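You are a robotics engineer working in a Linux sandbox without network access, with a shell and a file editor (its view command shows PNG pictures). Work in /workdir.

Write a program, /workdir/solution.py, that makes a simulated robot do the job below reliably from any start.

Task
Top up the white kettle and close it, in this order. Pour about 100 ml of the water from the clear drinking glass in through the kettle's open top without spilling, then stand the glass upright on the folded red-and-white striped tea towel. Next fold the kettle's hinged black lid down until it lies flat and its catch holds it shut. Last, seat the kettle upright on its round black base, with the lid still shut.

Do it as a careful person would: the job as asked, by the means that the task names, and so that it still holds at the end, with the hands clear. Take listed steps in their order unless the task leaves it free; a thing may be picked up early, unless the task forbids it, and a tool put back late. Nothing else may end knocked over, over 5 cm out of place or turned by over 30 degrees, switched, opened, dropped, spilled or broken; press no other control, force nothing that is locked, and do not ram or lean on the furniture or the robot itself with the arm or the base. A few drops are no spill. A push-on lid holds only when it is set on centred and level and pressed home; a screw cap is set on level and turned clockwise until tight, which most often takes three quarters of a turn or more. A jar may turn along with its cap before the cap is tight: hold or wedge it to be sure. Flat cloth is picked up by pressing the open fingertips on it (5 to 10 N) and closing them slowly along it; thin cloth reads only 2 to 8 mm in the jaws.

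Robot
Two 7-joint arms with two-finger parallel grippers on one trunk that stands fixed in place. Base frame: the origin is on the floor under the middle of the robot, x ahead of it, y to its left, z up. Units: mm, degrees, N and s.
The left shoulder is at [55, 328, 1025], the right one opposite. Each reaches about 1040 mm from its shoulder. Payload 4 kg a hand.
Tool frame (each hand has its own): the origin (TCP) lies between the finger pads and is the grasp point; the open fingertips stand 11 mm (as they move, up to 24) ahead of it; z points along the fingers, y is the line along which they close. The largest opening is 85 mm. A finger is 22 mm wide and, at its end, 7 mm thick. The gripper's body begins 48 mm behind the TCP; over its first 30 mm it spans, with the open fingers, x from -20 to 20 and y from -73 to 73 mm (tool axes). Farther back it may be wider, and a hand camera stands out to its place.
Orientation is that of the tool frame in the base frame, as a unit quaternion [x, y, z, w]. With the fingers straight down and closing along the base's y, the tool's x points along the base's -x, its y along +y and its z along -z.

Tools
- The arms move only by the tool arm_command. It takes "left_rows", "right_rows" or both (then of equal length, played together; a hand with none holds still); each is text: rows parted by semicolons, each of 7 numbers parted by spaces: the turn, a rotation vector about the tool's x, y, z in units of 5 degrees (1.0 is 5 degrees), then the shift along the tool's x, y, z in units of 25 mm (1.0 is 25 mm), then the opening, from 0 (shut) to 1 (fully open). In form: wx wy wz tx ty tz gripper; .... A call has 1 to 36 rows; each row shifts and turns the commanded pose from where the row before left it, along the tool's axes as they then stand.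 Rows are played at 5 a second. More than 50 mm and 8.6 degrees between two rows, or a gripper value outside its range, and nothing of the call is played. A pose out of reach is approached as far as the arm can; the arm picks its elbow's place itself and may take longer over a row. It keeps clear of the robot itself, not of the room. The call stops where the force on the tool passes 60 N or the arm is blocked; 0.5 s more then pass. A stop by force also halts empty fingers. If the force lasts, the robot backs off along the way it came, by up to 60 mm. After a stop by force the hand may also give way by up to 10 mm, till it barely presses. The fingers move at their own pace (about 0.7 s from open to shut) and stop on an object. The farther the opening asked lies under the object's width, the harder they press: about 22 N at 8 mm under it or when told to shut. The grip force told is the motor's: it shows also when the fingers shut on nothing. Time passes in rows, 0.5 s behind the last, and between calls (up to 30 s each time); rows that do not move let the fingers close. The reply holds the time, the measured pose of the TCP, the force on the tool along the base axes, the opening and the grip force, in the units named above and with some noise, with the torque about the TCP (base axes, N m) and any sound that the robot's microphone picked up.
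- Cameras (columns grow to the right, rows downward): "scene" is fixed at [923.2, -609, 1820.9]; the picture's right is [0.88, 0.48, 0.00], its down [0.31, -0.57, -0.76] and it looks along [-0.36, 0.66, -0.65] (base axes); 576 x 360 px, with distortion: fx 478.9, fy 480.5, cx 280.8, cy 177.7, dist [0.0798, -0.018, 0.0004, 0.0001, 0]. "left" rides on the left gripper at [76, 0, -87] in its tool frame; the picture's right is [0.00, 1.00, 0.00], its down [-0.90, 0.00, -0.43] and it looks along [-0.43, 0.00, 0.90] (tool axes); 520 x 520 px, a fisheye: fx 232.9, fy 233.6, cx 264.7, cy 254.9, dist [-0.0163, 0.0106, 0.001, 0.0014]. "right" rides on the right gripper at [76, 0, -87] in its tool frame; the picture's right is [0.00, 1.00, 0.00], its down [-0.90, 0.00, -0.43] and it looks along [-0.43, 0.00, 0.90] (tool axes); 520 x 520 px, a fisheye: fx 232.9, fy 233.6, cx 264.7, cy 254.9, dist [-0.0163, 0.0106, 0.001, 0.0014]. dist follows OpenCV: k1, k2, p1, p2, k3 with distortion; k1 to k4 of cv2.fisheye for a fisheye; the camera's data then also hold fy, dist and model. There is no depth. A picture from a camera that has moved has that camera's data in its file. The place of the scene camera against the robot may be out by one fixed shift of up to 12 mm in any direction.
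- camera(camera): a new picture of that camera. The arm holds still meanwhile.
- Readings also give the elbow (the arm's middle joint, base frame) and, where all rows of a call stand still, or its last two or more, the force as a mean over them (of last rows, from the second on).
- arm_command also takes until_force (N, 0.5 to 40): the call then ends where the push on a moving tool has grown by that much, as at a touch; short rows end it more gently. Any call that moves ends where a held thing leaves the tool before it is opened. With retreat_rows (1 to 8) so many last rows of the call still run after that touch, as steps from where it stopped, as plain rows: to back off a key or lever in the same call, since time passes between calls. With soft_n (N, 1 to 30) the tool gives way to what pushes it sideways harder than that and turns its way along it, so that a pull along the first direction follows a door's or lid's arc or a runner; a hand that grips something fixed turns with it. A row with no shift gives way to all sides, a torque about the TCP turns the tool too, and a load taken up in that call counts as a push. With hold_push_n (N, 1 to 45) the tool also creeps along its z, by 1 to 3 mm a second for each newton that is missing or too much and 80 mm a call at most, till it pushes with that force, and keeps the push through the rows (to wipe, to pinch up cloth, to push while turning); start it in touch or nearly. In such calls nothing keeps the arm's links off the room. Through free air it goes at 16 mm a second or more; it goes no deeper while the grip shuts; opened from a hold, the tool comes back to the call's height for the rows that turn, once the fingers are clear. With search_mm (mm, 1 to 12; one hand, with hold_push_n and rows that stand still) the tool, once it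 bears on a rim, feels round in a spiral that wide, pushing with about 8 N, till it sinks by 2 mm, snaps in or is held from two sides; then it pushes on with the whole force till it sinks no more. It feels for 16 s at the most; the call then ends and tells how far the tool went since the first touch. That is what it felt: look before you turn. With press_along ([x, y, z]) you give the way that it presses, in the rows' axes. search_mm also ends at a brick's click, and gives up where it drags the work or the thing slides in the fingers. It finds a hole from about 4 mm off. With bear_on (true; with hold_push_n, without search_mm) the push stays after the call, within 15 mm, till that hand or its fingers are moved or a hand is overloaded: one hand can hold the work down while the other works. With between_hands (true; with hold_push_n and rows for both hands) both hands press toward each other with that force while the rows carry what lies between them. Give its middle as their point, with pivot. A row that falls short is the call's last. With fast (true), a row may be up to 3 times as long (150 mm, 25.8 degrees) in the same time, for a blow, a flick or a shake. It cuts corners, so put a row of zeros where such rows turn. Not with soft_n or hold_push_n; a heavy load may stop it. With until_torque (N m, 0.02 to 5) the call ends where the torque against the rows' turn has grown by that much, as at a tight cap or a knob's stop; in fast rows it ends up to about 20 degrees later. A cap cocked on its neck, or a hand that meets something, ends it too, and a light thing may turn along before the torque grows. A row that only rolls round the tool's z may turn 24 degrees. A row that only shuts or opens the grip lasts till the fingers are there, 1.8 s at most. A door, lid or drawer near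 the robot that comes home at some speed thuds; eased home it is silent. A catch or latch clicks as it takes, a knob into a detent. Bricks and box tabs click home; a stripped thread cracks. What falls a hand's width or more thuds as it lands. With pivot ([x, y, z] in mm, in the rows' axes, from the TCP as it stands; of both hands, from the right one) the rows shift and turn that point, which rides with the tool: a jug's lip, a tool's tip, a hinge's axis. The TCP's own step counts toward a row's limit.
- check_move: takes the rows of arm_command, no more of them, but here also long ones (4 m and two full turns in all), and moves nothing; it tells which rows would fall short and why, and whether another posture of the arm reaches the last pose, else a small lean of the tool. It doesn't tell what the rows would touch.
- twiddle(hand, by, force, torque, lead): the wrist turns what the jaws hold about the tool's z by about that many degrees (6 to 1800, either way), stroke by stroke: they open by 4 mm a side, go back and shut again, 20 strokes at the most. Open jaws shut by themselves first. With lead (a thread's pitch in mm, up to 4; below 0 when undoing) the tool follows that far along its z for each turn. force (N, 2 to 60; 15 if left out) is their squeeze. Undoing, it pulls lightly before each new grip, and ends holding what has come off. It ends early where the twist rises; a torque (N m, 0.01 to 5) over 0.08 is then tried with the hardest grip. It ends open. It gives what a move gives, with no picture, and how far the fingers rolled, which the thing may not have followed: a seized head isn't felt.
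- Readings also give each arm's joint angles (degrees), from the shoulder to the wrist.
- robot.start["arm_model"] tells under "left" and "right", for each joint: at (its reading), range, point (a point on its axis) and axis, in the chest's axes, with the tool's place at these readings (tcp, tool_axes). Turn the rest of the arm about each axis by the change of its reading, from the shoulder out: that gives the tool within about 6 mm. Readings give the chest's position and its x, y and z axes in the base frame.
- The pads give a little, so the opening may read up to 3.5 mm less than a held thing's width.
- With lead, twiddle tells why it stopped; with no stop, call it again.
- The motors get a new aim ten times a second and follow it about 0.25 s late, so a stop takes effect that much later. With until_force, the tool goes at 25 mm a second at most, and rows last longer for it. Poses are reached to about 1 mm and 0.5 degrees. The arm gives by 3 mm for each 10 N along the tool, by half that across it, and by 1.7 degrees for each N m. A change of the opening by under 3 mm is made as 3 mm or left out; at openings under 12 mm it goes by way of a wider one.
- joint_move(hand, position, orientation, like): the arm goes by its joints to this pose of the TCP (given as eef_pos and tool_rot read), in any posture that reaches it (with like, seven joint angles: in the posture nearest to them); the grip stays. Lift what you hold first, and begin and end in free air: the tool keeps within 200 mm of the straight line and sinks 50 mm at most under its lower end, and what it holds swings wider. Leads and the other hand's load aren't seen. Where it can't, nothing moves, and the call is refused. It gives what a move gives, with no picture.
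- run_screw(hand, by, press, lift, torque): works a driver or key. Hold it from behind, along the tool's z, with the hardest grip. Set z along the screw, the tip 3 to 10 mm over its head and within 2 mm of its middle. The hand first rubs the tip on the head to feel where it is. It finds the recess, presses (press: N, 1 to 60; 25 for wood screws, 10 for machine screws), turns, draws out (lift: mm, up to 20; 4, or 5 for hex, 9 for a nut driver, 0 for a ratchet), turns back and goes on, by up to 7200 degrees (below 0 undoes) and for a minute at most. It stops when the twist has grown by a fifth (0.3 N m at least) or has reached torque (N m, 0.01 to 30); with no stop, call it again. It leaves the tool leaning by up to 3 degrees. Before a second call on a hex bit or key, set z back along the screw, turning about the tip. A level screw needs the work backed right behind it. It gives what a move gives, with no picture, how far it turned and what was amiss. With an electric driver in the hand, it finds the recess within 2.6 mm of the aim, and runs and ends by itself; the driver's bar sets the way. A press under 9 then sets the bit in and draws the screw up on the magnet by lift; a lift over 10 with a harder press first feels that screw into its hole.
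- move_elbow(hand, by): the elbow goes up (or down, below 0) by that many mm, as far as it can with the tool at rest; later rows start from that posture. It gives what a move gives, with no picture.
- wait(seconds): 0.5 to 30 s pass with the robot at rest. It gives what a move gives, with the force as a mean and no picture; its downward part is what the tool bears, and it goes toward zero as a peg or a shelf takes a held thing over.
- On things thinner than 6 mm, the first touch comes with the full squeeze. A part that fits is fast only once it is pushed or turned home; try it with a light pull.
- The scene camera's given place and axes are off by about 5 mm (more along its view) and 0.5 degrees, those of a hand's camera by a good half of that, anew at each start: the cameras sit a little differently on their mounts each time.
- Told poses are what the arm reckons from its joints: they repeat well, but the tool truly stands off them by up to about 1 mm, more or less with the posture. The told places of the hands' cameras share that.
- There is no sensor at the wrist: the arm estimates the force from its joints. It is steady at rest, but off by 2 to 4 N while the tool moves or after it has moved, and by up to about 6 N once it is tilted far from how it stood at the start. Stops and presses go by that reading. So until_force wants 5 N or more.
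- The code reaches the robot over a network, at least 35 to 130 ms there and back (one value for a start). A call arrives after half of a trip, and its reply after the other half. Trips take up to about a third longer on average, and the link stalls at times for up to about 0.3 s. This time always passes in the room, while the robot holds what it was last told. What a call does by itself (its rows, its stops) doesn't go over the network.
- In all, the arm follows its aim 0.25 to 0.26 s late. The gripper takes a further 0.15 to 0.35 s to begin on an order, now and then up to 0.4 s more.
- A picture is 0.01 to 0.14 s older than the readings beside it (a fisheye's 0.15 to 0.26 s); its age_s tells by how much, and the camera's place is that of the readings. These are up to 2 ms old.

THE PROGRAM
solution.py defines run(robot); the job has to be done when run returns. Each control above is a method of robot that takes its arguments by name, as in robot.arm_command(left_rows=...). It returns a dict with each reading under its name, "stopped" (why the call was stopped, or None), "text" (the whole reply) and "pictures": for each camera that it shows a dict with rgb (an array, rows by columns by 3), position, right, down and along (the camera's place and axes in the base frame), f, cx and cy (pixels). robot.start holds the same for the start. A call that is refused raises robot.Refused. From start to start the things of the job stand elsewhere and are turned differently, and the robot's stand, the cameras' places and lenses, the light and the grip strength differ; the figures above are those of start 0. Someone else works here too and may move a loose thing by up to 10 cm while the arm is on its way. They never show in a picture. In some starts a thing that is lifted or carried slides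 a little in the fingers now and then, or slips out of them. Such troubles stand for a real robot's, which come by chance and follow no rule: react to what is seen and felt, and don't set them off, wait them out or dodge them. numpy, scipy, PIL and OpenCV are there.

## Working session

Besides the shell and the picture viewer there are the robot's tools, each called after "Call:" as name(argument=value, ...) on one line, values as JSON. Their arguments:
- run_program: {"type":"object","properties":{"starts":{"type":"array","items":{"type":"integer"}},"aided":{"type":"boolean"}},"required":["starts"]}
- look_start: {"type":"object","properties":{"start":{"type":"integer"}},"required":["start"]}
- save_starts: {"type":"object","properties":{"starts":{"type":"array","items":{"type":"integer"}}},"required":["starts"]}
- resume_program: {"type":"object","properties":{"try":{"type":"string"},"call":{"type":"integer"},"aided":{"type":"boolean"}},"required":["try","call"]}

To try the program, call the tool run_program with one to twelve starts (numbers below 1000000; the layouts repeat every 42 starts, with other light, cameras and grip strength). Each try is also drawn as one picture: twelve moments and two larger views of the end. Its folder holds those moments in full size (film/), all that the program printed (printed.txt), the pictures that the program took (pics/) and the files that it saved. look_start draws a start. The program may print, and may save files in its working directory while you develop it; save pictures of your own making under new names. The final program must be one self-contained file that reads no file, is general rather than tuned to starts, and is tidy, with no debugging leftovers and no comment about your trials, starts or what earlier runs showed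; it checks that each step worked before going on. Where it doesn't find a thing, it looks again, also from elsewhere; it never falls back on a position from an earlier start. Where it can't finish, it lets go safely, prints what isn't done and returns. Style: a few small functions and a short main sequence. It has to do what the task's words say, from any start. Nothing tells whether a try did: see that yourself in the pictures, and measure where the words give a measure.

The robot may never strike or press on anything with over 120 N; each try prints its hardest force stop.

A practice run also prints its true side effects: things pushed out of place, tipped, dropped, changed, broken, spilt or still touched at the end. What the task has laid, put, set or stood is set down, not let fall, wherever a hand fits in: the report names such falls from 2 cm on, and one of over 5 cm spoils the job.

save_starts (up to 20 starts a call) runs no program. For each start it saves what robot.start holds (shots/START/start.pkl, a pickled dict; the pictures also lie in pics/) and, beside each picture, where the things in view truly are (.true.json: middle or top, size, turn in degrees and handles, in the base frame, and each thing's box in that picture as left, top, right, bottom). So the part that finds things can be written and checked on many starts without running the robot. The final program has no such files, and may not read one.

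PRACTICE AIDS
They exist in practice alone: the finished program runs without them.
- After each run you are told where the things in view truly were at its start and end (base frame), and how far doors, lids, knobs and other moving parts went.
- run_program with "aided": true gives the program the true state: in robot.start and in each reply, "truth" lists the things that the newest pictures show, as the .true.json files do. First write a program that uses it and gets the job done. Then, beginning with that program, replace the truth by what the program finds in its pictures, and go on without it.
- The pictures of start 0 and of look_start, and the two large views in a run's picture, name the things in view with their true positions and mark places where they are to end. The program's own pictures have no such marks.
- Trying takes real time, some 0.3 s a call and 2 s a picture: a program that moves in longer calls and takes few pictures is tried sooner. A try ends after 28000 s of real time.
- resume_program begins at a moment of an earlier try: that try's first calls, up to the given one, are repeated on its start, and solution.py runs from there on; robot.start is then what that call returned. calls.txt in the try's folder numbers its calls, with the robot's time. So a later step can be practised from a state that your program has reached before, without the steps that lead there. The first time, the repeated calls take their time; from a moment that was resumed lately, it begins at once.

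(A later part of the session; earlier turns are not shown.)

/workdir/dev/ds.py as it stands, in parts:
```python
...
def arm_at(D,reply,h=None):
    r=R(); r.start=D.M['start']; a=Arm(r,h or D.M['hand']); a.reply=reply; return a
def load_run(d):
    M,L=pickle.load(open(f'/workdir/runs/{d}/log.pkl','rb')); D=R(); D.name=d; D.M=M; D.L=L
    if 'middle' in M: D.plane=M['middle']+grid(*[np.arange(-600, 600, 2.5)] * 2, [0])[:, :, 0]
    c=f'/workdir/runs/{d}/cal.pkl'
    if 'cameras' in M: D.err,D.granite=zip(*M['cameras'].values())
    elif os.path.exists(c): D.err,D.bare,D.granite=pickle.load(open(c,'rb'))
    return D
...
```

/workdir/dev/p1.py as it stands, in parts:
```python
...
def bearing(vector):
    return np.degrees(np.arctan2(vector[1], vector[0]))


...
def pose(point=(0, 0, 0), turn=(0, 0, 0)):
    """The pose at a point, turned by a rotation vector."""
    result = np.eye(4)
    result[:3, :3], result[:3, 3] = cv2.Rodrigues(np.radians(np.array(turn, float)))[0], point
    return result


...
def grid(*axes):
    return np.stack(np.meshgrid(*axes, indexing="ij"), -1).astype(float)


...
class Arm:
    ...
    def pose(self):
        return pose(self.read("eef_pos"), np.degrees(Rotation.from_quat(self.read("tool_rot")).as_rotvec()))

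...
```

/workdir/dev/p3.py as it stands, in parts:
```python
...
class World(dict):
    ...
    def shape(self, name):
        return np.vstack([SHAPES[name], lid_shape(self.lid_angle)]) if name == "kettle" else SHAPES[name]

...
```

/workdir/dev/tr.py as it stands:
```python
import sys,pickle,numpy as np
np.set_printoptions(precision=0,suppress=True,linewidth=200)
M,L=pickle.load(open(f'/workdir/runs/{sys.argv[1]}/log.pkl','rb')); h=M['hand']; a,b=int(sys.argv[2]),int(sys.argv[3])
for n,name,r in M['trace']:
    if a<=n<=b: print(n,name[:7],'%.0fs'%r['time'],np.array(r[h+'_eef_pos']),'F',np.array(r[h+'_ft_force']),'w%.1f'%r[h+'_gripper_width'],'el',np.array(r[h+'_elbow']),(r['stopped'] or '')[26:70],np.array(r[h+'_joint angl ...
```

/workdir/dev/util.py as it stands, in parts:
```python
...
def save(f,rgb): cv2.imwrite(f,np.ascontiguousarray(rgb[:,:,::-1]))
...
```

Call:
run_program(starts=[6300,6302,6306,6308,6310,6311,6317,6322,6326,6336,6338,6341], aided=false)

```text
start 6300: the program ran to its end; ended at 444 s after 326 calls; force stops 0; side effects: none; picture: runs/053_start6300/film.png
truly, at the start (base frame, mm): drinking glass middle [615.0, -91.0, 956.0], turned 109.0 degrees; kettle middle [823.0, 133.0, 1008.0], turned -12.0 degrees; folded tea towel middle [562.0, 224.0, 918.0], turned 54.0 degrees; kettle lid middle [844.0, 129.0, 1166.0], turned to 81.8 degrees (shut 0.0, open 82.0); kettle base top [959.0, 317.0, 927.0], turned -64.0 degrees
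truly, at the end (base frame, mm): drinking glass middle [561.0, 221.0, 973.0], turned 140.0 degrees; kettle middle [958.0, 325.0, 1028.0], turned 120.0 degrees; folded tea towel middle [562.0, 224.0, 918.0], turned 53.0 degrees; kettle lid middle [966.0, 299.0, 1129.0], turned to -0.0 degrees (shut 0.0, open 82.0); kettle base cord middle [1023.0, 256.0, 956.0]; kettle base middle [981.0, 295.0, 921.0], turned 18.0 degrees; kettle base plug middle [1088.0, 140.0, 1080.0], turned -90.0 degrees; kettle switch middle [1034.0, 397.0, 959.0], turned to 0.0 degrees (shut 0.0, open 14.0); empty condensed milk tin middle [1030.0, 30.0, 951.0], turned -180.0 degrees; top kitchen unit drawer middle [725.0, 199.0, 787.0], slid to 0.0 (shut 0.0, open 475.0); washing-up liquid cap middle [1008.0, -69.0, 1091.0], turned -90.0 degrees; bottle of washing-up liquid middle [1008.0, -69.0, 1002.0], turned -90.0 degrees
truly, parts that move: kettle lid turns from 0 (shut) to 82 (open) degrees: 81.8 at the start, -0 to 81.9 on the way, -0 at the end; kettle switch turns from 0 (shut) to 14 (open) degrees: 0 at the start, 0 to 0 on the way, 0 at the end; top kitchen unit drawer slides from 0 (shut) to 475 (open) mm: 0 at the start, 0 to 0 on the way, 0 at the end; second kitchen unit drawer slides from 0 (shut) to 475 (open) mm: 0 at the start, 0 to 0 on the way, 0 at the end
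l w2 unwindAbout 103 ml were poured.
 seats [-2. 12.] arrange [ 0. 30.] unwind arrange [ 0. 30.] arrange [ 0. 30.] [217 click] seats [-2. 12.] lift 16 short 30 UNSEEN64 ba UNSEEN66 ba UNSEEN68 ba MOVED70 ba 26 off [-19.9  16.3  25.4] F0 UNSEEN74 ba UNSEEN76 ba off [ 0.9 -0.3 24.5] F-1 final [-1.5  4.1]All done.
 cpu54

start 6302: the program ran to its end; ended at 320 s after 227 calls; force stops 0; side effects: spilled 72 ml or g; something was spilt; picture: runs/053_start6302/film.png
truly, at the start (base frame, mm): drinking glass middle [715.0, 531.0, 956.0], turned -93.0 degrees; kettle middle [395.0, 530.0, 1008.0], turned -100.0 degrees; folded tea towel middle [156.0, 651.0, 918.0], turned -43.0 degrees; kettle lid middle [392.0, 509.0, 1166.0], turned to 81.8 degrees (shut 0.0, open 82.0); kettle base top [343.0, 811.0, 927.0], turned -138.0 degrees; kettle switch middle [296.0, 524.0, 932.0], turned to 0.0 degrees (shut 0.0, open 14.0); top kitchen unit drawer middle [408.0, 618.0, 787.0], slid to 0.0 (shut 0.0, open 475.0)
truly, at the end (base frame, mm): drinking glass middle [739.0, 600.0, 956.0], turned -96.0 degrees; kettle middle [428.0, 552.0, 1008.0], turned -12.0 degrees; folded tea towel middle [156.0, 651.0, 918.0], turned -43.0 degrees; kettle lid middle [449.0, 548.0, 1166.0], turned to 81.9 degrees (shut 0.0, open 82.0); kettle base top [343.0, 811.0, 927.0], turned -138.0 degrees; kettle switch middle [431.0, 453.0, 932.0], turned to 0.0 degrees (shut 0.0, open 14.0); washing-up liquid cap middle [802.0, 631.0, 1091.0], turned -47.0 degrees; bottle of washing-up liquid middle [802.0, 631.0, 1002.0], turned -47.0 degrees; empty condensed milk tin middle [742.0, 714.0, 951.0], turned -135.0 degrees; kettle base plug middle [705.0, 833.0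, 1080.0], turned -45.0 degrees; plug middle [930.0, 516.0, 926.0], turned -45.0 degrees; kettle base cord middle [570.0, 837.0, 958.0]; top kitchen unit drawer middle [408.0, 618.0, 787.0], slid to 0.0 (shut 0.0, open 475.0); tap spout middle [1013.0, 330.0, 1182.0], turned to 0.0 degrees (shut 0.0, open 60.0)
truly, parts that move: kettle lid turns from 0 (shut) to 82 (open) degrees: 81.8 at the start, 81.8 to 82 on the way, 81.9 at the end; kettle switch turns from 0 (shut) to 14 (open) degrees: 0 at the start, 0 to 0 on the way, 0 at the end; top kitchen unit drawer slides from 0 (shut) to 475 (open) mm: 0 at the start, 0 to 0 on the way, 0 at the end; tap spout turns from 0 (shut) to 60 (open) degrees: 0 at the start, 0 to 0 on the way, 0 at the end; tap lever turns from 0 (shut) to 40 (open) degrees: -0 at the start, -0 to -0 on the way, -0 at the end
l w2 arrange [ 0. 38.] arrange [ 0. 45.] unwindAbout 100 ml were poured.
 UNSEEN42 to REFUSED it found no way there; nothing moved [  49.4   24.5   35.7  133.  -152.8  -90.7   25.6] REFUSED it found no way there; nothing moved [  66.4   26.6   45.4  133.8 -161.7  -92.6   27.1]Trouble: the arm stopped: out of reach.
 MOVED46 gl 126 UNSEEN50 glTrouble: there is no clear way to the glass.
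Trouble: there is no clear way to the glass.
Not done: standing the glass on the towel, shutting the lid, seating the kettle on its base.
 cpu52

start 6306: the program ran to its end; ended at 389 s after 295 calls; force stops 0; side effects: none; picture: runs/053_start6306/film.png
truly, at the start (base frame, mm): drinking glass middle [578.0, -30.0, 956.0], turned 70.0 degrees; kettle middle [781.0, 143.0, 1008.0], turned 2.0 degrees; folded tea towel middle [705.0, 362.0, 918.0], turned 129.0 degrees; kettle lid middle [803.0, 144.0, 1166.0], turned to 81.8 degrees (shut 0.0, open 82.0); kettle base top [926.0, 457.0, 927.0], turned -180.0 degrees
truly, at the end (base frame, mm): drinking glass middle [705.0, 361.0, 973.0], turned 80.0 degrees; kettle middle [931.0, 429.0, 1024.0], turned -85.0 degrees; folded tea towel middle [705.0, 362.0, 918.0], turned 129.0 degrees; kettle lid middle [929.0, 457.0, 1125.0], turned to -0.0 degrees (shut 0.0, open 82.0); kettle base top [926.0, 457.0, 927.0], turned -180.0 degrees; kettle switch middle [837.0, 396.0, 948.0], turned to 0.0 degrees (shut 0.0, open 14.0); kettle base middle [926.0, 457.0, 921.0], turned -90.0 degrees; kettle base cord middle [1051.0, 301.0, 951.0]; top kitchen unit drawer middle [725.0, 249.0, 787.0], slid to 0.0 (shut 0.0, open 475.0); kettle base plug middle [1088.0, 190.0, 1080.0], turned -90.0 degrees; empty condensed milk tin middle [1030.0, 80.0, 951.0], turned -180.0 degrees
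truly, parts that move: kettle lid turns from 0 (shut) to 82 (open) degrees: 81.8 at the start, -0 to 81.9 on the way, -0 at the end; kettle switch turns from 0 (shut) to 14 (open) degrees: 0 at the start, 0 to 0 on the way, 0 at the end; top kitchen unit drawer slides from 0 (shut) to 475 (open) mm: 0 at the start, 0 to 0 on the way, 0 at the end; second kitchen unit drawer slides from 0 (shut) to 475 (open) mm: 0 at the start, 0 to 0 on the way, 0 at the end; tap spout turns from 0 (shut) to 60 (open) degrees: 0 at the start, 0 to 0 on the way, 0 at the end
l w2 ODD tin [473.8  76.3] unwindAbout 107 ml were poured.
 seats [  8. -62.] arrange [  0. -38.] unwind arrange [  0. -30.] [194 click] seats [  8. -62.] unwind lift 16 short 15 UNSEEN62 ba UNSEEN64 ba off [ 1.2  0.6 16.9] F14 final [2. 3.]All done.
 cpu37

start 6308: the program ran to its end; ended at 498 s after 364 calls; force stops 0; side effects: none; picture: runs/053_start6308/film.png
truly, at the start (base frame, mm): drinking glass middle [676.0, 146.0, 956.0], turned -49.0 degrees; kettle middle [893.0, 94.0, 1008.0], turned 7.0 degrees; folded tea towel middle [625.0, 324.0, 918.0], turned 100.0 degrees; kettle lid middle [915.0, 97.0, 1166.0], turned to 81.8 degrees (shut 0.0, open 82.0); kettle base top [1003.0, 325.0, 927.0], turned -87.0 degrees
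truly, at the end (base frame, mm): drinking glass middle [624.0, 324.0, 973.0], turned -48.0 degrees; kettle middle [962.0, 343.0, 1027.0], turned 117.0 degrees; folded tea towel middle [625.0, 324.0, 918.0], turned 100.0 degrees; kettle lid middle [969.0, 317.0, 1128.0], turned to -0.0 degrees (shut 0.0, open 82.0); kettle base middle [978.0, 317.0, 921.0], turned -14.0 degrees; kettle base cord middle [1072.0, 262.0, 961.0]; top kitchen unit drawer middle [775.0, 199.0, 787.0], slid to 0.0 (shut 0.0, open 475.0); kettle base plug middle [1138.0, 140.0, 1080.0], turned -90.0 degrees; empty condensed milk tin middle [1080.0, 30.0, 951.0], turned -180.0 degrees; washing-up liquid cap middle [1058.0, -69.0, 1091.0], turned -90.0 degrees; bottle of washing-up liquid middle [1058.0, -69.0, 1002.0], turned -90.0 degrees; second kitchen unit drawer middle [775.0, 199.0, 642.0], slid to 0.0 (shut 0.0, open 475.0)
truly, parts that move: kettle lid turns from 0 (shut) to 82 (open) degrees: 81.8 at the start, -0 to 81.9 on the way, -0 at the end; top kitchen unit drawer slides from 0 (shut) to 475 (open) mm: 0 at the start, 0 to 0 on the way, 0 at the end; kettle switch turns from 0 (shut) to 14 (open) degrees: 0 at the start, 0 to 0 on the way, 0 at the end; second kitchen unit drawer slides from 0 (shut) to 475 (open) mm: 0 at the start, 0 to 0 on the way, 0 at the end
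l w2 unwindAbout 97 ml were poured.
 draw seats [-7.  5.] arrange [60. -0.] unwind arrange [ 0. 26.] arrange [ 0. 38.] arrange [ 0. 30.] [264 click] seats [-6.  5.] lift 17 short 30 off [ 0.7 -0.6 22.1] F10 final [1.2 0.3]All done.
 cpu46

start 6310: the program ran to its end; ended at 394 s after 245 calls; force stops 0; side effects: none; picture: runs/053_start6310/film.png
truly, at the start (base frame, mm): drinking glass middle [453.0, -473.0, 956.0], turned 138.0 degrees; kettle middle [638.0, -555.0, 1008.0], turned -147.0 degrees; folded tea towel middle [593.0, -257.0, 918.0], turned 89.0 degrees; kettle lid middle [620.0, -567.0, 1166.0], turned to 81.8 degrees (shut 0.0, open 82.0); kettle base top [903.0, -444.0, 927.0], turned -46.0 degrees; kettle switch middle [566.0, -487.0, 932.0], turned to 0.0 degrees (shut 0.0, open 14.0); top kitchen unit drawer middle [653.0, -372.0, 787.0], slid to 0.0 (shut 0.0, open 475.0)
truly, at the end (base frame, mm): drinking glass middle [589.0, -257.0, 973.0], turned 54.0 degrees; kettle middle [638.0, -555.0, 1008.0], turned -147.0 degrees; folded tea towel middle [593.0, -257.0, 918.0], turned 89.0 degrees; kettle lid middle [662.0, -540.0, 1109.0], turned to -0.0 degrees (shut 0.0, open 82.0); kettle base top [903.0, -444.0, 927.0], turned -46.0 degrees; kettle switch middle [566.0, -487.0, 932.0], turned to 0.0 degrees (shut 0.0, open 14.0); washing-up liquid cap middle [664.0, -762.0, 1091.0], turned -135.0 degrees; bottle of washing-up liquid middle [664.0, -762.0, 1002.0], turned -135.0 degrees; empty condensed milk tin middle [750.0, -707.0, 951.0], turned 135.0 degrees; top kitchen unit drawer middle [653.0, -372.0, 787.0], slid to 0.0 (shut 0.0, open 475.0); kettle base cord middle [857.0, -522.0, 970.0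]; kettle base plug middle [868.0, -670.0, 1080.0], turned -135.0 degrees; plug middle [551.0, -894.0, 926.0], turned -135.0 degrees; kettle base middle [903.0, -444.0, 921.0], turned 44.0 degrees
truly, parts that move: kettle lid turns from 0 (shut) to 82 (open) degrees: 81.8 at the start, -0 to 81.8 on the way, -0 at the end; kettle switch turns from 0 (shut) to 14 (open) degrees: 0 at the start, 0 to 0 on the way, 0 at the end; top kitchen unit drawer slides from 0 (shut) to 475 (open) mm: 0 at the start, 0 to 0 on the way, 0 at the end; tap spout turns from 0 (shut) to 60 (open) degrees: 0 at the start, 0 to 0 on the way, 0 at the end; tap lever turns from 0 (shut) to 40 (open) degrees: -0 at the start, -0 to -0 on the way, -0 at the end; second kitchen unit drawer slides from 0 (shut) to 475 (open) mm: 0 at the start, 0 to 0 on the way, 0 at the end
 againr w2 unwindAbout 94 ml were poured.
 seats [20. 20.] [140 click] MOVED40 ke 76 MOVED42 ke 74 seats [20. 20.] MOVED48 ke 99Trouble: there is no clear way to the kettle.
 MOVED52 ke 99 seats [20. 20.] MOVED58 ke 97Trouble: there is no clear way to the kettle.
 MOVED60 ke 98 seats [20. 20.] MOVED66 ke 97Trouble: there is no clear way to the kettle.
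 MOVED68 ke 98Not done: seating the kettle on its base.
 cpu110

start 6311: the program ran to its end; ended at 283 s after 211 calls; force stops 0; side effects: none; picture: runs/053_start6311/film.png
truly, at the start (base frame, mm): drinking glass middle [670.0, -66.0, 956.0], turned 63.0 degrees; kettle middle [840.0, 53.0, 1008.0], turned 97.0 degrees; folded tea towel middle [556.0, 152.0, 918.0], turned 6.0 degrees; kettle lid middle [837.0, 75.0, 1166.0], turned to 81.8 degrees (shut 0.0, open 82.0); kettle base top [880.0, 346.0, 927.0], turned 89.0 degrees
truly, at the end (base frame, mm): drinking glass middle [551.0, 152.0, 973.0], turned 72.0 degrees; kettle middle [856.0, 364.0, 1024.0], turned 147.0 degrees; folded tea towel middle [556.0, 152.0, 918.0], turned 6.0 degrees; kettle lid middle [880.0, 348.0, 1125.0], turned to -0.0 degrees (shut 0.0, open 82.0); kettle base top [880.0, 346.0, 927.0], turned 89.0 degrees; kettle base cord middle [957.0, 176.0, 968.0]; kettle base middle [880.0, 346.0, 921.0], turned 179.0 degrees; top kitchen unit drawer middle [725.0, 199.0, 787.0], slid to 0.0 (shut 0.0, open 475.0); kettle base plug middle [1088.0, 140.0, 1080.0], turned -90.0 degrees; empty condensed milk tin middle [1030.0, 30.0, 951.0], turned -180.0 degrees; washing-up liquid cap middle [1008.0, -69.0, 1091.0], turned -90.0 degrees; bottle of washing-up liquid middle [1008.0, -69.0, 1002.0], turned -90.0 degrees; second kitchen unit drawer middle [725.0, 199.0, 642.0], slid to 0.0 (shut 0.0, open 475.0)
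truly, parts that move: kettle lid turns from 0 (shut) to 82 (open) degrees: 81.8 at the start, -0 to 81.9 on the way, -0 at the end; kettle switch turns from 0 (shut) to 14 (open) degrees: 0 at the start, 0 to 0 on the way, 0 at the end; top kitchen unit drawer slides from 0 (shut) to 475 (open) mm: 0 at the start, 0 to 0 on the way, 0 at the end; second kitchen unit drawer slides from 0 (shut) to 475 (open) mm: 0 at the start, 0 to 0 on the way, 0 at the end; tap spout turns from 0 (shut) to 60 (open) degrees: 0 at the start, 0 to 0 on the way, 0 at the end
l w2 unwindAbout 102 ml were poured.
 seats [20. 20.] arrange [ 0. 15.] [139 click] seats [20. 20.] lift 15 short 0 off [ 0.9 -0.  18.8] F10 final [1.7 2.4]All done.
 cpu36

start 6317: the program ran to its end; ended at 343 s after 244 calls; force stops 0; side effects: none; picture: runs/053_start6317/film.png
truly, at the start (base frame, mm): drinking glass middle [445.0, -489.0, 956.0], turned -53.0 degrees; kettle middle [649.0, -579.0, 1008.0], turned 51.0 degrees; folded tea towel middle [640.0, -199.0, 918.0], turned -17.0 degrees; kettle lid middle [662.0, -562.0, 1166.0], turned to 81.8 degrees (shut 0.0, open 82.0); kettle base top [856.0, -394.0, 927.0], turned 33.0 degrees; door lever middle [8.0, 660.0, 1021.0], turned to -0.0 degrees (shut 0.0, open 40.0); top kitchen unit drawer middle [618.0, -408.0, 787.0], slid to 0.0 (shut 0.0, open 475.0)
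truly, at the end (base frame, mm): drinking glass middle [635.0, -199.0, 973.0], turned -99.0 degrees; kettle middle [830.0, -384.0, 1024.0], turned 154.0 degrees; folded tea towel middle [640.0, -199.0, 918.0], turned -17.0 degrees; kettle lid middle [855.0, -396.0, 1125.0], turned to -0.0 degrees (shut 0.0, open 82.0); kettle base cord middle [781.0, -567.0, 966.0]; kettle base plug middle [833.0, -705.0, 1080.0], turned -135.0 degrees; kettle base middle [856.0, -394.0, 921.0], turned 123.0 degrees; kettle switch middle [850.0, -286.0, 948.0], turned to 0.0 degrees (shut 0.0, open 14.0); empty condensed milk tin middle [714.0, -742.0, 951.0], turned 135.0 degrees; washing-up liquid cap middle [629.0, -797.0, 1091.0], turned -135.0 degrees; bottle of washing-up liquid middle [629.0, -797.0, 1002.0], turned -135.0 degrees; door lever middle [8.0, 660.0, 1021.0], turned to -0.0 degrees (shut 0.0, open 40.0)
truly, parts that move: kettle lid turns from 0 (shut) to 82 (open) degrees: 81.8 at the start, -0 to 81.8 on the way, -0 at the end; door lever turns from 0 (shut) to 40 (open) degrees: -0 at the start, -0 to -0 on the way, -0 at the end; top kitchen unit drawer slides from 0 (shut) to 475 (open) mm: 0 at the start, 0 to 0 on the way, 0 at the end; kettle switch turns from 0 (shut) to 14 (open) degrees: 0 at the start, 0 to 0 on the way, 0 at the end; tap spout turns from 0 (shut) to 60 (open) degrees: 0 at the start, 0 to 0 on the way, 0 at the end; second kitchen unit drawer slides from 0 (shut) to 475 (open) mm: 0 at the start, 0 to 0 on the way, 0 at the end
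 againr w2 unwind UNSEEN16 keAbout 96 ml were poured.
 seats [20. 20.] [155 click] seats [20. 20.] lift 17 short 0 UNSEEN60 ba UNSEEN62 ba UNSEEN64 ba off [-0.1 -3.7 16.7] F13 final [ 1.6 -3.2]All done.
 cpu55

start 6322: the program ran to its end; ended at 626 s after 426 calls; force stops 0; side effects: none; picture: runs/053_start6322/film.png
truly, at the start (base frame, mm): drinking glass middle [535.0, 380.0, 956.0], turned -1.0 degrees; kettle middle [577.0, 609.0, 1008.0], turned 105.0 degrees; folded tea towel middle [339.0, 456.0, 918.0], turned 28.0 degrees; kettle lid middle [571.0, 630.0, 1166.0], turned to 81.8 degrees (shut 0.0, open 82.0); kettle base top [480.0, 868.0, 927.0], turned 34.0 degrees; top kitchen unit drawer middle [408.0, 618.0, 787.0], slid to 0.0 (shut 0.0, open 475.0)
truly, at the end (base frame, mm): drinking glass middle [337.0, 458.0, 973.0], turned 18.0 degrees; kettle middle [577.0, 609.0, 1008.0], turned 105.0 degrees; folded tea towel middle [339.0, 456.0, 918.0], turned 28.0 degrees; kettle lid middle [584.0, 582.0, 1109.0], turned to -0.0 degrees (shut 0.0, open 82.0); kettle base top [480.0, 868.0, 927.0], turned 34.0 degrees; kettle base cord middle [550.0, 827.0, 975.0]; kettle base middle [480.0, 868.0, 921.0], turned 124.0 degrees; kettle switch middle [664.0, 658.0, 932.0], turned to 0.0 degrees (shut 0.0, open 14.0); top kitchen unit drawer middle [408.0, 618.0, 787.0], slid to 0.0 (shut 0.0, open 475.0); kettle base plug middle [705.0, 833.0, 1080.0], turned -45.0 degrees; empty condensed milk tin middle [742.0, 714.0, 951.0], turned -135.0 degrees; washing-up liquid cap middle [797.0, 629.0, 1091.0], turned -45.0 degrees; bottle of washing-up liquid middle [797.0, 629.0, 1002.0], turned -45.0 degrees; second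 kitchen unit drawer middle [408.0, 618.0, 642.0], slid to 0.0 (shut 0.0, open 475.0)
truly, parts that move: kettle lid turns from 0 (shut) to 82 (open) degrees: 81.8 at the start, -0 to 81.8 on the way, -0 at the end; top kitchen unit drawer slides from 0 (shut) to 475 (open) mm: 0 at the start, 0 to 0 on the way, 0 at the end; kettle switch turns from 0 (shut) to 14 (open) degrees: 0 at the start, 0 to 0 on the way, 0 at the end; tap spout turns from 0 (shut) to 60 (open) degrees: 0 at the start, 0 to 0 on the way, 0 at the end; second kitchen unit drawer slides from 0 (shut) to 475 (open) mm: 0 at the start, 0 to 0 on the way, 0 at the end; tap lever turns from 0 (shut) to 40 (open) degrees: -0 at the start, -0 to -0 on the way, -0 at the end
l w2 unwind UNSEEN8 gl UNSEEN10 gl UNSEEN16 glAbout 97 ml were poured.
 down 3.4 seats [20. 20.] unwind [153 click] seats [20. 20.] arrange [  0. -15.]Trouble: the kettle does not stay in its place.
 seats [20. 20.] arrange [  0. -15.] arrange [  0. -15.] arrange [  0. -15.] arrange [  0. -15.] arrange [  0. -15.] arrange [  0. -15.] arrange [  0. -15.] arrange [  0. -15.]solution.py:44: RuntimeWarning: invalid value encountered in divide
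  return vectors / np.linalg.norm(vectors, axis=-1, keepdims=True)
 lift 1 seats [20. 20.]Trouble: there is no clear way to the kettle.
 seats [20. 20.]Trouble: there is no clear way to the kettle.
Not done: seating the kettle on its base.
 cpu122

start 6326: the program ran to its end; ended at 266 s after 200 calls; force stops 0; side effects: none; picture: runs/053_start6326/film.png
truly, at the start (base frame, mm): drinking glass middle [455.0, -486.0, 956.0], turned -148.0 degrees; kettle middle [635.0, -585.0, 1008.0], turned -148.0 degrees; folded tea towel middle [544.0, -330.0, 918.0], turned -48.0 degrees; kettle lid middle [617.0, -597.0, 1166.0], turned to 81.8 degrees (shut 0.0, open 82.0); kettle base top [868.0, -479.0, 927.0], turned 178.0 degrees; kettle switch middle [564.0, -515.0, 932.0], turned to 0.0 degrees (shut 0.0, open 14.0); door lever middle [8.0, 660.0, 1021.0], turned to -0.0 degrees (shut 0.0, open 40.0); top kitchen unit drawer middle [618.0, -408.0, 787.0], slid to 0.0 (shut 0.0, open 475.0)
truly, at the end (base frame, mm): drinking glass middle [544.0, -329.0, 973.0], turned 115.0 degrees; kettle middle [843.0, -495.0, 1024.0], turned -147.0 degrees; folded tea towel middle [544.0, -330.0, 918.0], turned -48.0 degrees; kettle lid middle [867.0, -480.0, 1125.0], turned to -0.0 degrees (shut 0.0, open 82.0); kettle switch middle [771.0, -426.0, 948.0], turned to 0.0 degrees (shut 0.0, open 14.0); kettle base middle [868.0, -479.0, 921.0], turned -92.0 degrees; kettle base cord middle [878.0, -612.0, 953.0]; kettle base plug middle [833.0, -705.0, 1080.0], turned -135.0 degrees; door lever middle [8.0, 660.0, 1021.0], turned to -0.0 degrees (shut 0.0, open 40.0); empty condensed milk tin middle [714.0, -742.0, 951.0], turned 135.0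 degrees
truly, parts that move: kettle lid turns from 0 (shut) to 82 (open) degrees: 81.8 at the start, -0 to 81.8 on the way, -0 at the end; kettle switch turns from 0 (shut) to 14 (open) degrees: 0 at the start, 0 to 0 on the way, 0 at the end; door lever turns from 0 (shut) to 40 (open) degrees: -0 at the start, -0 to -0 on the way, -0 at the end; top kitchen unit drawer slides from 0 (shut) to 475 (open) mm: 0 at the start, 0 to 0 on the way, 0 at the end; second kitchen unit drawer slides from 0 (shut) to 475 (open) mm: 0 at the start, 0 to 0 on the way, 0 at the end; tap spout turns from 0 (shut) to 60 (open) degrees: 0 at the start, 0 to 0 on the way, 0 at the end
r w2 unwindAbout 99 ml were poured.
 seats [20. 20.] [130 click] seats [20. 20.] lift 15 short 0 UNSEEN50 ba off [ 0.9  0.8 17. ] F12 final [0.4 2.5]All done.
 cpu32

start 6336: the program ran to its end; ended at 330 s after 226 calls; force stops 0; side effects: none; picture: runs/053_start6336/film.png
truly, at the start (base frame, mm): drinking glass middle [387.0, -359.0, 956.0], turned -87.0 degrees; kettle middle [603.0, -590.0, 1008.0], turned -147.0 degrees; folded tea towel middle [574.0, -286.0, 918.0], turned -105.0 degrees; kettle lid middle [585.0, -602.0, 1166.0], turned to 81.8 degrees (shut 0.0, open 82.0); kettle base top [868.0, -479.0, 927.0], turned -137.0 degrees; kettle switch middle [530.0, -522.0, 932.0], turned to 0.0 degrees (shut 0.0, open 14.0); door lever middle [8.0, 660.0, 1021.0], turned to -0.0 degrees (shut 0.0, open 40.0); top kitchen unit drawer middle [618.0, -408.0, 787.0], slid to 0.0 (shut 0.0, open 475.0)
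truly, at the end (base frame, mm): drinking glass middle [572.0, -285.0, 973.0], turned 158.0 degrees; kettle middle [842.0, -506.0, 1027.0], turned -136.0 degrees; folded tea towel middle [574.0, -286.0, 918.0], turned -105.0 degrees; kettle lid middle [857.0, -485.0, 1129.0], turned to -0.0 degrees (shut 0.0, open 82.0); kettle switch middle [762.0, -454.0, 946.0], turned to 0.0 degrees (shut 0.0, open 14.0); kettle base middle [866.0, -494.0, 921.0], turned -52.0 degrees; kettle base cord middle [874.0, -579.0, 957.0]; kettle base plug middle [833.0, -705.0, 1080.0], turned -135.0 degrees; door lever middle [8.0, 660.0, 1021.0], turned to -0.0 degrees (shut 0.0, open 40.0); empty condensed milk tin middle [714.0, -742.0, 951.0], turned 135.0 degrees; washing-up liquid cap middle [629.0, -797.0, 1091.0], turned -135.0 degrees; bottle of washing-up liquid middle [629.0, -797.0, 1002.0], turned -135.0 degrees
truly, parts that move: kettle lid turns from 0 (shut) to 82 (open) degrees: 81.8 at the start, -0 to 81.8 on the way, -0 at the end; kettle switch turns from 0 (shut) to 14 (open) degrees: 0 at the start, 0 to 0 on the way, 0 at the end; door lever turns from 0 (shut) to 40 (open) degrees: -0 at the start, -0 to -0 on the way, -0 at the end; top kitchen unit drawer slides from 0 (shut) to 475 (open) mm: 0 at the start, 0 to 0 on the way, 0 at the end; tap spout turns from 0 (shut) to 60 (open) degrees: 0 at the start, 0 to 0 on the way, 0 at the end; tap lever turns from 0 (shut) to 40 (open) degrees: -0 at the start, -0 to -0 on the way, -0 at the end; second kitchen unit drawer slides from 0 (shut) to 475 (open) mm: 0 at the start, 0 to 0 on the way, 0 at the end
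 againr w2 unwindAbout 99 ml were poured.
 seats [20. 20.] [144 click] seats [20. 20.] lift 13 short 0 UNSEEN52 ba UNSEEN54 ba off [ 6.3 -8.8 17.6] F-1 UNSEEN56 ba UNSEEN58 ba off [-0.7 -2.9 19.1] F8 final [4.8 8.3]All done.
 cpu48

start 6338: the program ran to its end; ended at 513 s after 378 calls; force stops 0; side effects: none; picture: runs/053_start6338/film.png
truly, at the start (base frame, mm): drinking glass middle [902.0, -114.0, 956.0], turned -77.0 degrees; kettle middle [856.0, 117.0, 1008.0], turned -2.0 degrees; folded tea towel middle [598.0, 216.0, 918.0], turned -31.0 degrees; kettle lid middle [878.0, 117.0, 1166.0], turned to 81.8 degrees (shut 0.0, open 82.0); kettle base top [818.0, 327.0, 927.0], turned -177.0 degrees
truly, at the end (base frame, mm): drinking glass middle [588.0, 211.0, 973.0], turned -51.0 degrees; kettle middle [812.0, 297.0, 1024.0], turned -105.0 degrees; folded tea towel middle [598.0, 216.0, 918.0], turned -31.0 degrees; kettle lid middle [820.0, 324.0, 1125.0], turned to -0.0 degrees (shut 0.0, open 82.0); kettle base top [818.0, 327.0, 927.0], turned -177.0 degrees; kettle switch middle [713.0, 299.0, 948.0], turned to 0.0 degrees (shut 0.0, open 14.0); kettle base middle [818.0, 327.0, 921.0], turned -87.0 degrees; top kitchen unit drawer middle [725.0, 199.0, 787.0], slid to 0.0 (shut 0.0, open 475.0); kettle base cord middle [1001.0, 206.0, 948.0]; kettle base plug middle [1088.0, 140.0, 1080.0], turned -90.0 degrees; second kitchen unit drawer middle [725.0, 199.0, 642.0], slid to 0.0 (shut 0.0, open 475.0); empty condensed milk tin middle [1030.0, 30.0, 951.0], turned -180.0 degrees
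truly, parts that move: kettle lid turns from 0 (shut) to 82 (open) degrees: 81.8 at the start, -0 to 81.9 on the way, -0 at the end; kettle switch turns from 0 (shut) to 14 (open) degrees: 0 at the start, 0 to 0 on the way, 0 at the end; top kitchen unit drawer slides from 0 (shut) to 475 (open) mm: 0 at the start, 0 to 0 on the way, 0 at the end; tap spout turns from 0 (shut) to 60 (open) degrees: 0 at the start, 0 to 0 on the way, 0 at the end; tap lever turns from 0 (shut) to 40 (open) degrees: -0 at the start, -0 to -0 on the way, -0 at the end; second kitchen unit drawer slides from 0 (shut) to 475 (open) mm: 0 at the start, 0 to 0 on the way, 0 at the end
l w2 unwindAbout 99 ml were poured.
 seats [20. 20.] arrange [ 0. 25.] unwind arrange [  0. -30.] arrange [  0. -30.] arrange [  0. -38.] arrange [  0. -30.] UNSEEN58 ke UNSEEN62 ke [288 click] unwind seats [20. 20.] lift 14 short 0 off [ 0.8 -0.3 16.7] F15 final [3.1 0.9]All done.
 cpu46

start 6341: the program ran to its end; ended at 442 s after 336 calls; force stops 0; side effects: none; picture: runs/053_start6341/film.png
truly, at the start (base frame, mm): drinking glass middle [537.0, 2.0, 956.0], turned 83.0 degrees; kettle middle [817.0, 163.0, 1008.0], turned -99.0 degrees; folded tea towel middle [655.0, 443.0, 918.0], turned -125.0 degrees; kettle lid middle [815.0, 141.0, 1166.0], turned to 81.8 degrees (shut 0.0, open 82.0); kettle base top [953.0, 375.0, 927.0], turned -82.0 degrees; kettle switch middle [718.0, 154.0, 932.0], turned to 0.0 degrees (shut 0.0, open 14.0)
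truly, at the end (base frame, mm): drinking glass middle [653.0, 440.0, 973.0], turned 86.0 degrees; kettle middle [936.0, 381.0, 1027.0], turned 133.0 degrees; folded tea towel middle [655.0, 443.0, 918.0], turned -125.0 degrees; kettle lid middle [949.0, 360.0, 1128.0], turned to -0.0 degrees (shut 0.0, open 82.0); kettle base cord middle [1025.0, 311.0, 958.0]; kettle base middle [969.0, 359.0, 921.0], turned -1.0 degrees; kettle base plug middle [1088.0, 190.0, 1080.0], turned -90.0 degrees; empty condensed milk tin middle [1030.0, 80.0, 951.0], turned -180.0 degrees; top kitchen unit drawer middle [725.0, 249.0, 787.0], slid to 0.0 (shut 0.0, open 475.0); washing-up liquid cap middle [1008.0, -19.0, 1091.0], turned -90.0 degrees; bottle of washing-up liquid middle [1008.0, -19.0, 1002.0], turned -90.0 degrees
truly, parts that move: kettle lid turns from 0 (shut) to 82 (open) degrees: 81.8 at the start, -0 to 82 on the way, -0 at the end; kettle switch turns from 0 (shut) to 14 (open) degrees: 0 at the start, 0 to 0 on the way, 0 at the end; top kitchen unit drawer slides from 0 (shut) to 475 (open) mm: 0 at the start, 0 to 0 on the way, 0 at the end; second kitchen unit drawer slides from 0 (shut) to 475 (open) mm: 0 at the start, 0 to 0 on the way, 0 at the end
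l w2 ODD tin [475.8  78.5] unwindAbout 101 ml were poured.
 seats [-2. 12.] arrange [  0. -53.] arrange [  0. -45.] arrange [  0. -15.] [248 click] seats [ 0. 12.] lift 17 short 15 cannot cannot cannot off [-5.  -2.6 23.9] F7 final [-5.2 -1.4]All done.
 cpu44
```

```bash
cd /workdir/dev; cat > wh.py <<'E'
from ds import *
D=load_run(sys.argv[1]); nm=sys.argv[2]; a=int(sys.argv[3]) if len(sys.argv)>3 else 0; b=int(sys.argv[4]) if len(sys.argv)>4 else 999
for i in range(a,min(b,len(D.L)),2):
    l=D.L[i]; P=l['after'][0].get(nm) if 'after' in l else None
    print(i,l['n'],' '.join(x for x in l['where'][1:] if x not in('observe','approach')),l.get('name'),P is not None and (P[:3,3],round(bearing(P[:3,0])),round(np.degrees(np.arccos(min(1,P[2,2]))))),'tcp',arm_at(D,l['last']).pose[:3,3])
E
python wh.py 053_start6302 glass 8
```

```text
8 27 pour take_glass arrange_kettle kettle (array([718. , 530.3, 910. ]), 0, 0) tcp [ 372.4  608.5 1153.6]
10 46 pour take_glass arrange_kettle kettle (array([718. , 530.3, 910. ]), 0, 0) tcp [ 340.6  574.7 1153.7]
12 52 pour take_glass arrange_kettle kettle (array([718. , 530.3, 910. ]), 0, 0) tcp [ 345.1  578.  1254.4]
14 56 pour take_glass arrange_kettle kettle (array([718. , 530.3, 910. ]), 0, 0) tcp [ 344.9  582.9 1154.1]
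16 71 pour take_glass arrange_kettle kettle (array([718. , 530.3, 910. ]), 0, 0) tcp [ 346.7  532.7 1154.2]
18 80 pour take_glass inspect glass (array([713. , 525.3, 910. ]), 0, 0) tcp [ 697.4  473.6 1100.2]
20 99 pour take_glass glass (array([717.5, 531.8, 910. ]), 0, 0) tcp [683.1 444.9 957.3]
22 106 pour take_glass None (array([718.3, 528.6, 960.6]), 70, 1) tcp [715.8 525.8 996.1]
24 116 pour kettle (array([ 267.7,  385.4, 1157.7]), 60, 1) tcp [ 265.6  384.8 1193.7]
26 124 pour kettle (array([ 317.1,  477.6, 1149.3]), 60, 1) tcp [ 313.8  475.  1185.3]
28 128 pour None False tcp [ 369.1  568.9 1174.9]
30 132 pour None False tcp [ 358.7  574.9 1175.9]
32 136 pour None False tcp [ 349.4  579.6 1179.4]
34 142 pour None False tcp [ 351.4  579.7 1178.4]
36 146 pour None False tcp [ 361.7  572.4 1174.5]
38 150 pour None False tcp [ 355.2  577.5 1176.5]
40 154 pour None False tcp [ 350.3  578.7 1179.6]
42 162 stand_glass towel (array([ 208.3,  585. , 1016.4]), 130, 0) tcp [ 209.9  582.4 1051.9]
44 181 let_go None (array([717.3, 532.5, 910. ]), 70, 0) tcp [692.8 466.5 996.2]
46 187 stand_glass take_glass inspect glass (array([798.3, 628.7, 910. ]), 70, 0) tcp [ 666.1  391.4 1060.3]
48 191 stand_glass take_glass inspect glass (array([798.6, 629.6, 910. ]), 70, 0) tcp [ 719.7  412.8 1090.2]
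50 200 stand_glass take_glass glass (array([798.6, 629.6, 910. ]), 70, 0) tcp [733.  573.8 958.3]
52 208 stand_glass take_glass look_for glass (array([804.3, 633.5, 910. ]), 70, 0) tcp [ 742.2  482.4 1109. ]
54 213 let_go None (array([804.3, 633.5, 910. ]), 70, 0) tcp [ 695.7  442.7 1175.6]
56 219 stand_glass take_glass inspect glass (array([804.3, 633.5, 910. ]), 70, 0) tcp [ 628.5  484.9 1090.8]
58 224 let_go None (array([804.3, 633.5, 910. ]), 70, 0) tcp [ 581.9  446.4 1155.5]
```

View /workdir/runs/053_start6302/film.png

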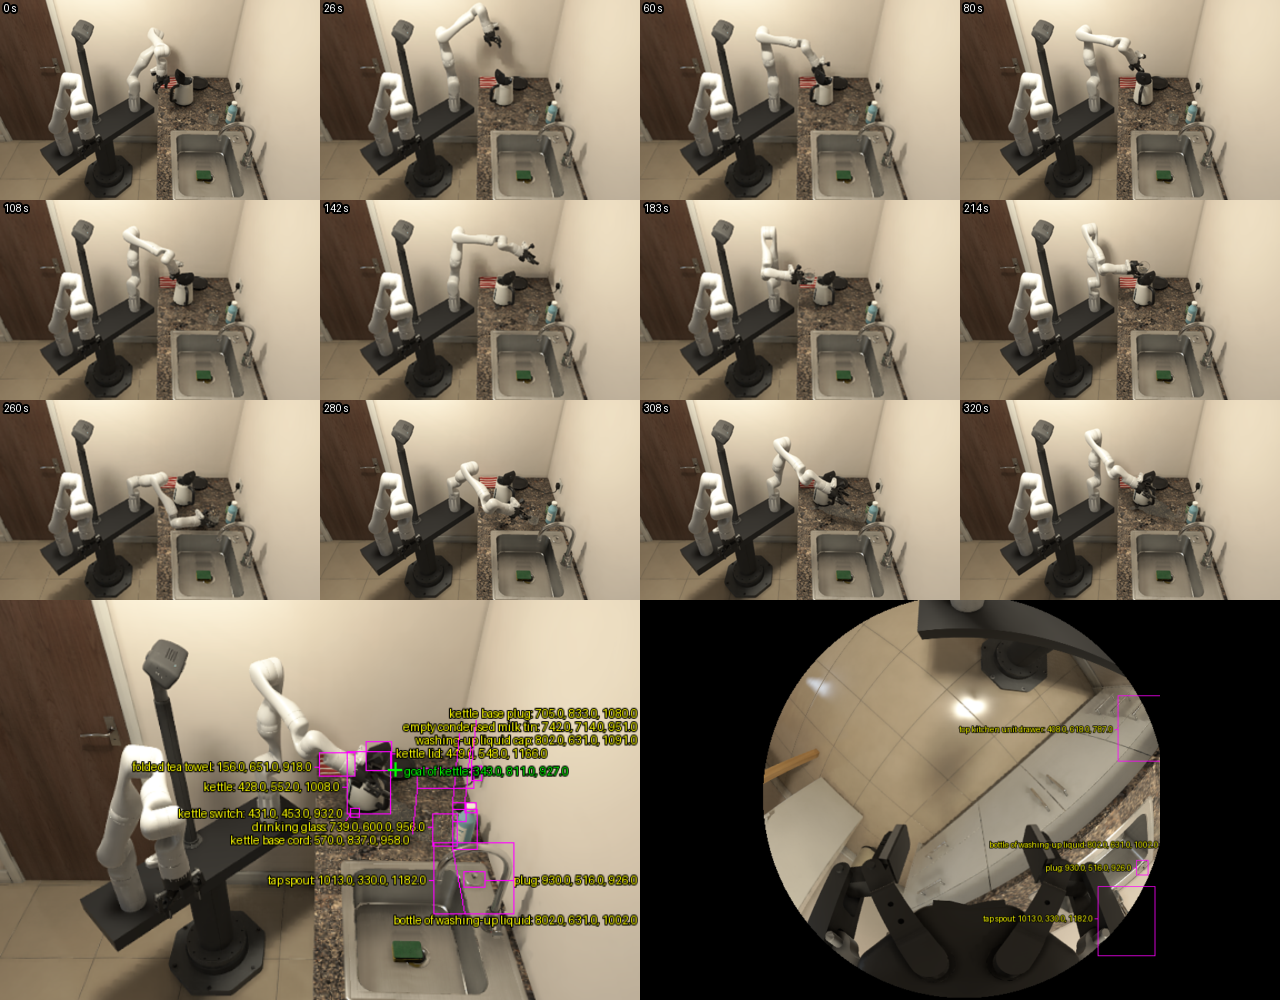

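```bash
cd /workdir/dev; python tr.py 053_start6302 152 181 j; python - <<'E'
from ds import *
D=load_run('053_start6302')
for n,k,r in D.M['trace']:
    if 163<=n<=176: a=arm_at(D,r); print(n,'tool yaw %.0f pitch %.0f'%(bearing(a.pose[:3,2]),-np.degrees(np.arcsin(a.pose[2,2]))),'glass tilt %.0f'%np.degrees(np.arccos((a.pose@D.L[42]['grip'][1])[2,2])),r['text'].split('\n')[0][:200] if k!='joint_move' else '')
print(arm_at(D,D.L[42]['last']).model['range'])
print(D.L[42]['before'][0]['towel'][:3,3],D.L[42]['after'][0]['towel'][:3,3])
E
```

```text
152 arm_com 222s [ 350.  579. 1180.] F [-2. -1.  0.] w73.1 el [  -5.  379. 1438.]  [ 33. -11.  19. 137. -94. -78.  86.]
153 wait 223s [ 350.  579. 1180.] F [-1. -1. -0.] w73.1 el [  -4.  378. 1438.]  [ 33. -11.  19. 137. -94. -78.  86.]
156 arm_com 225s [ 370.  569. 1174.] F [-2. -1.  1.] w73.1 el [ -26.  397. 1431.]  [ 35. -15.  22. 138. -90. -72.  59.]
157 arm_com 227s [ 314.  473. 1186.] F [-2.  1. -2.] w73.1 el [ -19.  413. 1430.]  [  44.  -16.   -3.  136. -112.  -95.   56.]
158 joint_m 229s [ 272.  517. 1132.] F [-2. -4.  2.] w73.1 el [  78.  324. 1445.]  [  34.    2.    6.  135. -120.  -95.   38.]
159 joint_m 230s [ 238.  553. 1088.] F [-2. -3.  2.] w73.1 el [ 172.  313. 1430.]  [  11.   16.    1.  130. -125.  -94.   29.]
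160 joint_m 232s [ 210.  583. 1052.] F [-2. -5.  2.] w73.1 el [ 241.  344. 1405.]  [  -3.   26.    2.  124. -129.  -93.   25.]
161 wait 233s [ 210.  582. 1052.] F [-2. -4.  2.] w73.1 el [ 240.  344. 1405.]  [  -3.   25.    2.  124. -129.  -93.   25.]
164 joint_m 235s [ 184.  539. 1052.] F [ 0. -4.  3.] w73.1 el [ 224.  299. 1411.]  [  13.   23.   12.  129. -136.  -91.   24.]
165 joint_m 237s [ 157.  497. 1052.] F [-1. -4.  2.] w73.1 el [ 203.  254. 1413.]  [  30.   22.   23.  133. -144.  -90.   24.]
166 arm_com 241s [ 131.  455. 1052.] F [-1. -5.  1.] w73.1 el [ 148.   16. 1291.]  [  76.   50.   88.  136. -159.  -73.   64.]
167 arm_com 242s [ 131.  455. 1052.] F [-1. -5.  1.] w73.1 el [ 149.   17. 1291.]  [  76.   50.   88.  136. -159.  -73.   64.]
168 joint_m 244s [ 251.  428. 1074.] F [-2. -4.  2.] w73.1 el [ 152.   17. 1291.]  [  76.   50.   81.  119. -159.  -80.   68.]
169 joint_m 245s [ 371.  400. 1096.] F [-2. -4.  2.] w73.1 el [ 177.   20. 1284.]  [  71.   51.   76.  102. -157.  -83.   73.]
170 joint_m 246s [ 442.  384. 1109.] F [-0. -4. -0.] w73.1 el [ 199.   24. 1278.]  [  67.   52.   73.   92. -156.  -83.   76.]
171 joint_m 248s [ 521.  426. 1079.] F [-2. -4. -1.] w73.1 el [ 250.   77. 1302.]  [  55.   48.   56.   91. -143.  -74.   68.]
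172 joint_m 250s [ 579.  457. 1057.] F [-2. -3.  1.] w73.1 el [ 293.  135. 1316.]  [  41.   46.   38.   89. -129.  -72.   60.]
173 joint_m 251s [ 638.  488. 1034.] F [-2. -1. -0.] w73.1 el [ 334.  196. 1315.]  [  27.   46.   22.   86. -115.  -70.   54.]
174 joint_m 253s [ 697.  520. 1012.] F [-2. -4.  1.] w73.1 el [ 370.  265. 1301.]  [  13.   49.    6.   82. -100.  -71.   52.]
175 joint_m 254s [ 716.  530. 1005.] F [-2. -2. -1.] w73.1 el [ 380.  288. 1295.]  [  8.  50.   0.  81. -95. -71.  51.]
176 arm_com 256s [716. 530. 956.] F [-2. -2. -0.] w73.1 el [ 399.  283. 1269.]  [  9.  54.   1.  82. -94. -70.  46.]
177 arm_com 258s [716. 530. 947.] F [-2. -3.  2.] w73.1 el [ 404.  281. 1261.] d): the force on the tool changed by as much [  9.  56.   2.  82. -93. -70.  45.]
178 arm_com 260s [716. 530. 947.] F [-2. -2.  3.] w85.3 el [ 405.  281. 1261.]  [  9.  56.   2.  82. -93. -70.  45.]
179 arm_com 263s [693. 467. 996.] F [-2. -2.  2.] w85.3 el [ 373.  254. 1296.]  [ 15.  50.  -1.  83. -98. -76.  49.]
180 wait 264s [693. 466. 996.] F [-2. -2.  2.] w85.3 el [ 373.  254. 1296.]  [ 15.  50.  -1.  83. -98. -76.  49.]
164 tool yaw 130 pitch 15 glass tilt 0 
165 tool yaw 130 pitch 16 glass tilt 0 
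166 tool yaw 130 pitch 16 glass tilt 0 time: 240.9
167 tool yaw 130 pitch 16 glass tilt 0 time: 241.8
168 tool yaw 119 pitch 16 glass tilt 0 
169 tool yaw 107 pitch 16 glass tilt 0 
170 tool yaw 100 pitch 15 glass tilt 0 
171 tool yaw 92 pitch 16 glass tilt 0 
172 tool yaw 85 pitch 16 glass tilt 0 
173 tool yaw 79 pitch 16 glass tilt 0 
174 tool yaw 72 pitch 16 glass tilt 0 
175 tool yaw 70 pitch 16 glass tilt 0 
176 tool yaw 70 pitch 16 glass tilt 0 time: 256.5
[[-175.0, 175.0], [-126.0, 126.0], [-175.0, 175.0], [2.0, 145.0], [-175.0, 175.0], [-117.0, 117.0], [-175.0, 175.0]]
[157.4 646.5 910. ] [157.4 646.5 910. ]
```

```bash
cd /workdir/dev; cat > pv.py <<'E'
from ds import *
D=load_run(sys.argv[1]); ims=[]
for a in sys.argv[3:]:
    p=D.L[int(a)]['pic']; im=np.clip(255*(p['rgb']/255.)**0.75,0,255).astype(np.uint8); s=int(sys.argv[2])
    im=cv2.resize(im,(s,s)) if im.shape[0]==520 else cv2.resize(im[:,108:468],(s,s)); cv2.putText(im,a,(2,14),0,0.5,(255,255,0),1); ims.append(im)
util.save('v.png',util.grid(ims,min(len(ims),1600//s)))
E
python pv.py 053_start6302 400 32 34 40 42 44 46 48 50
```

```text
(no output)
```

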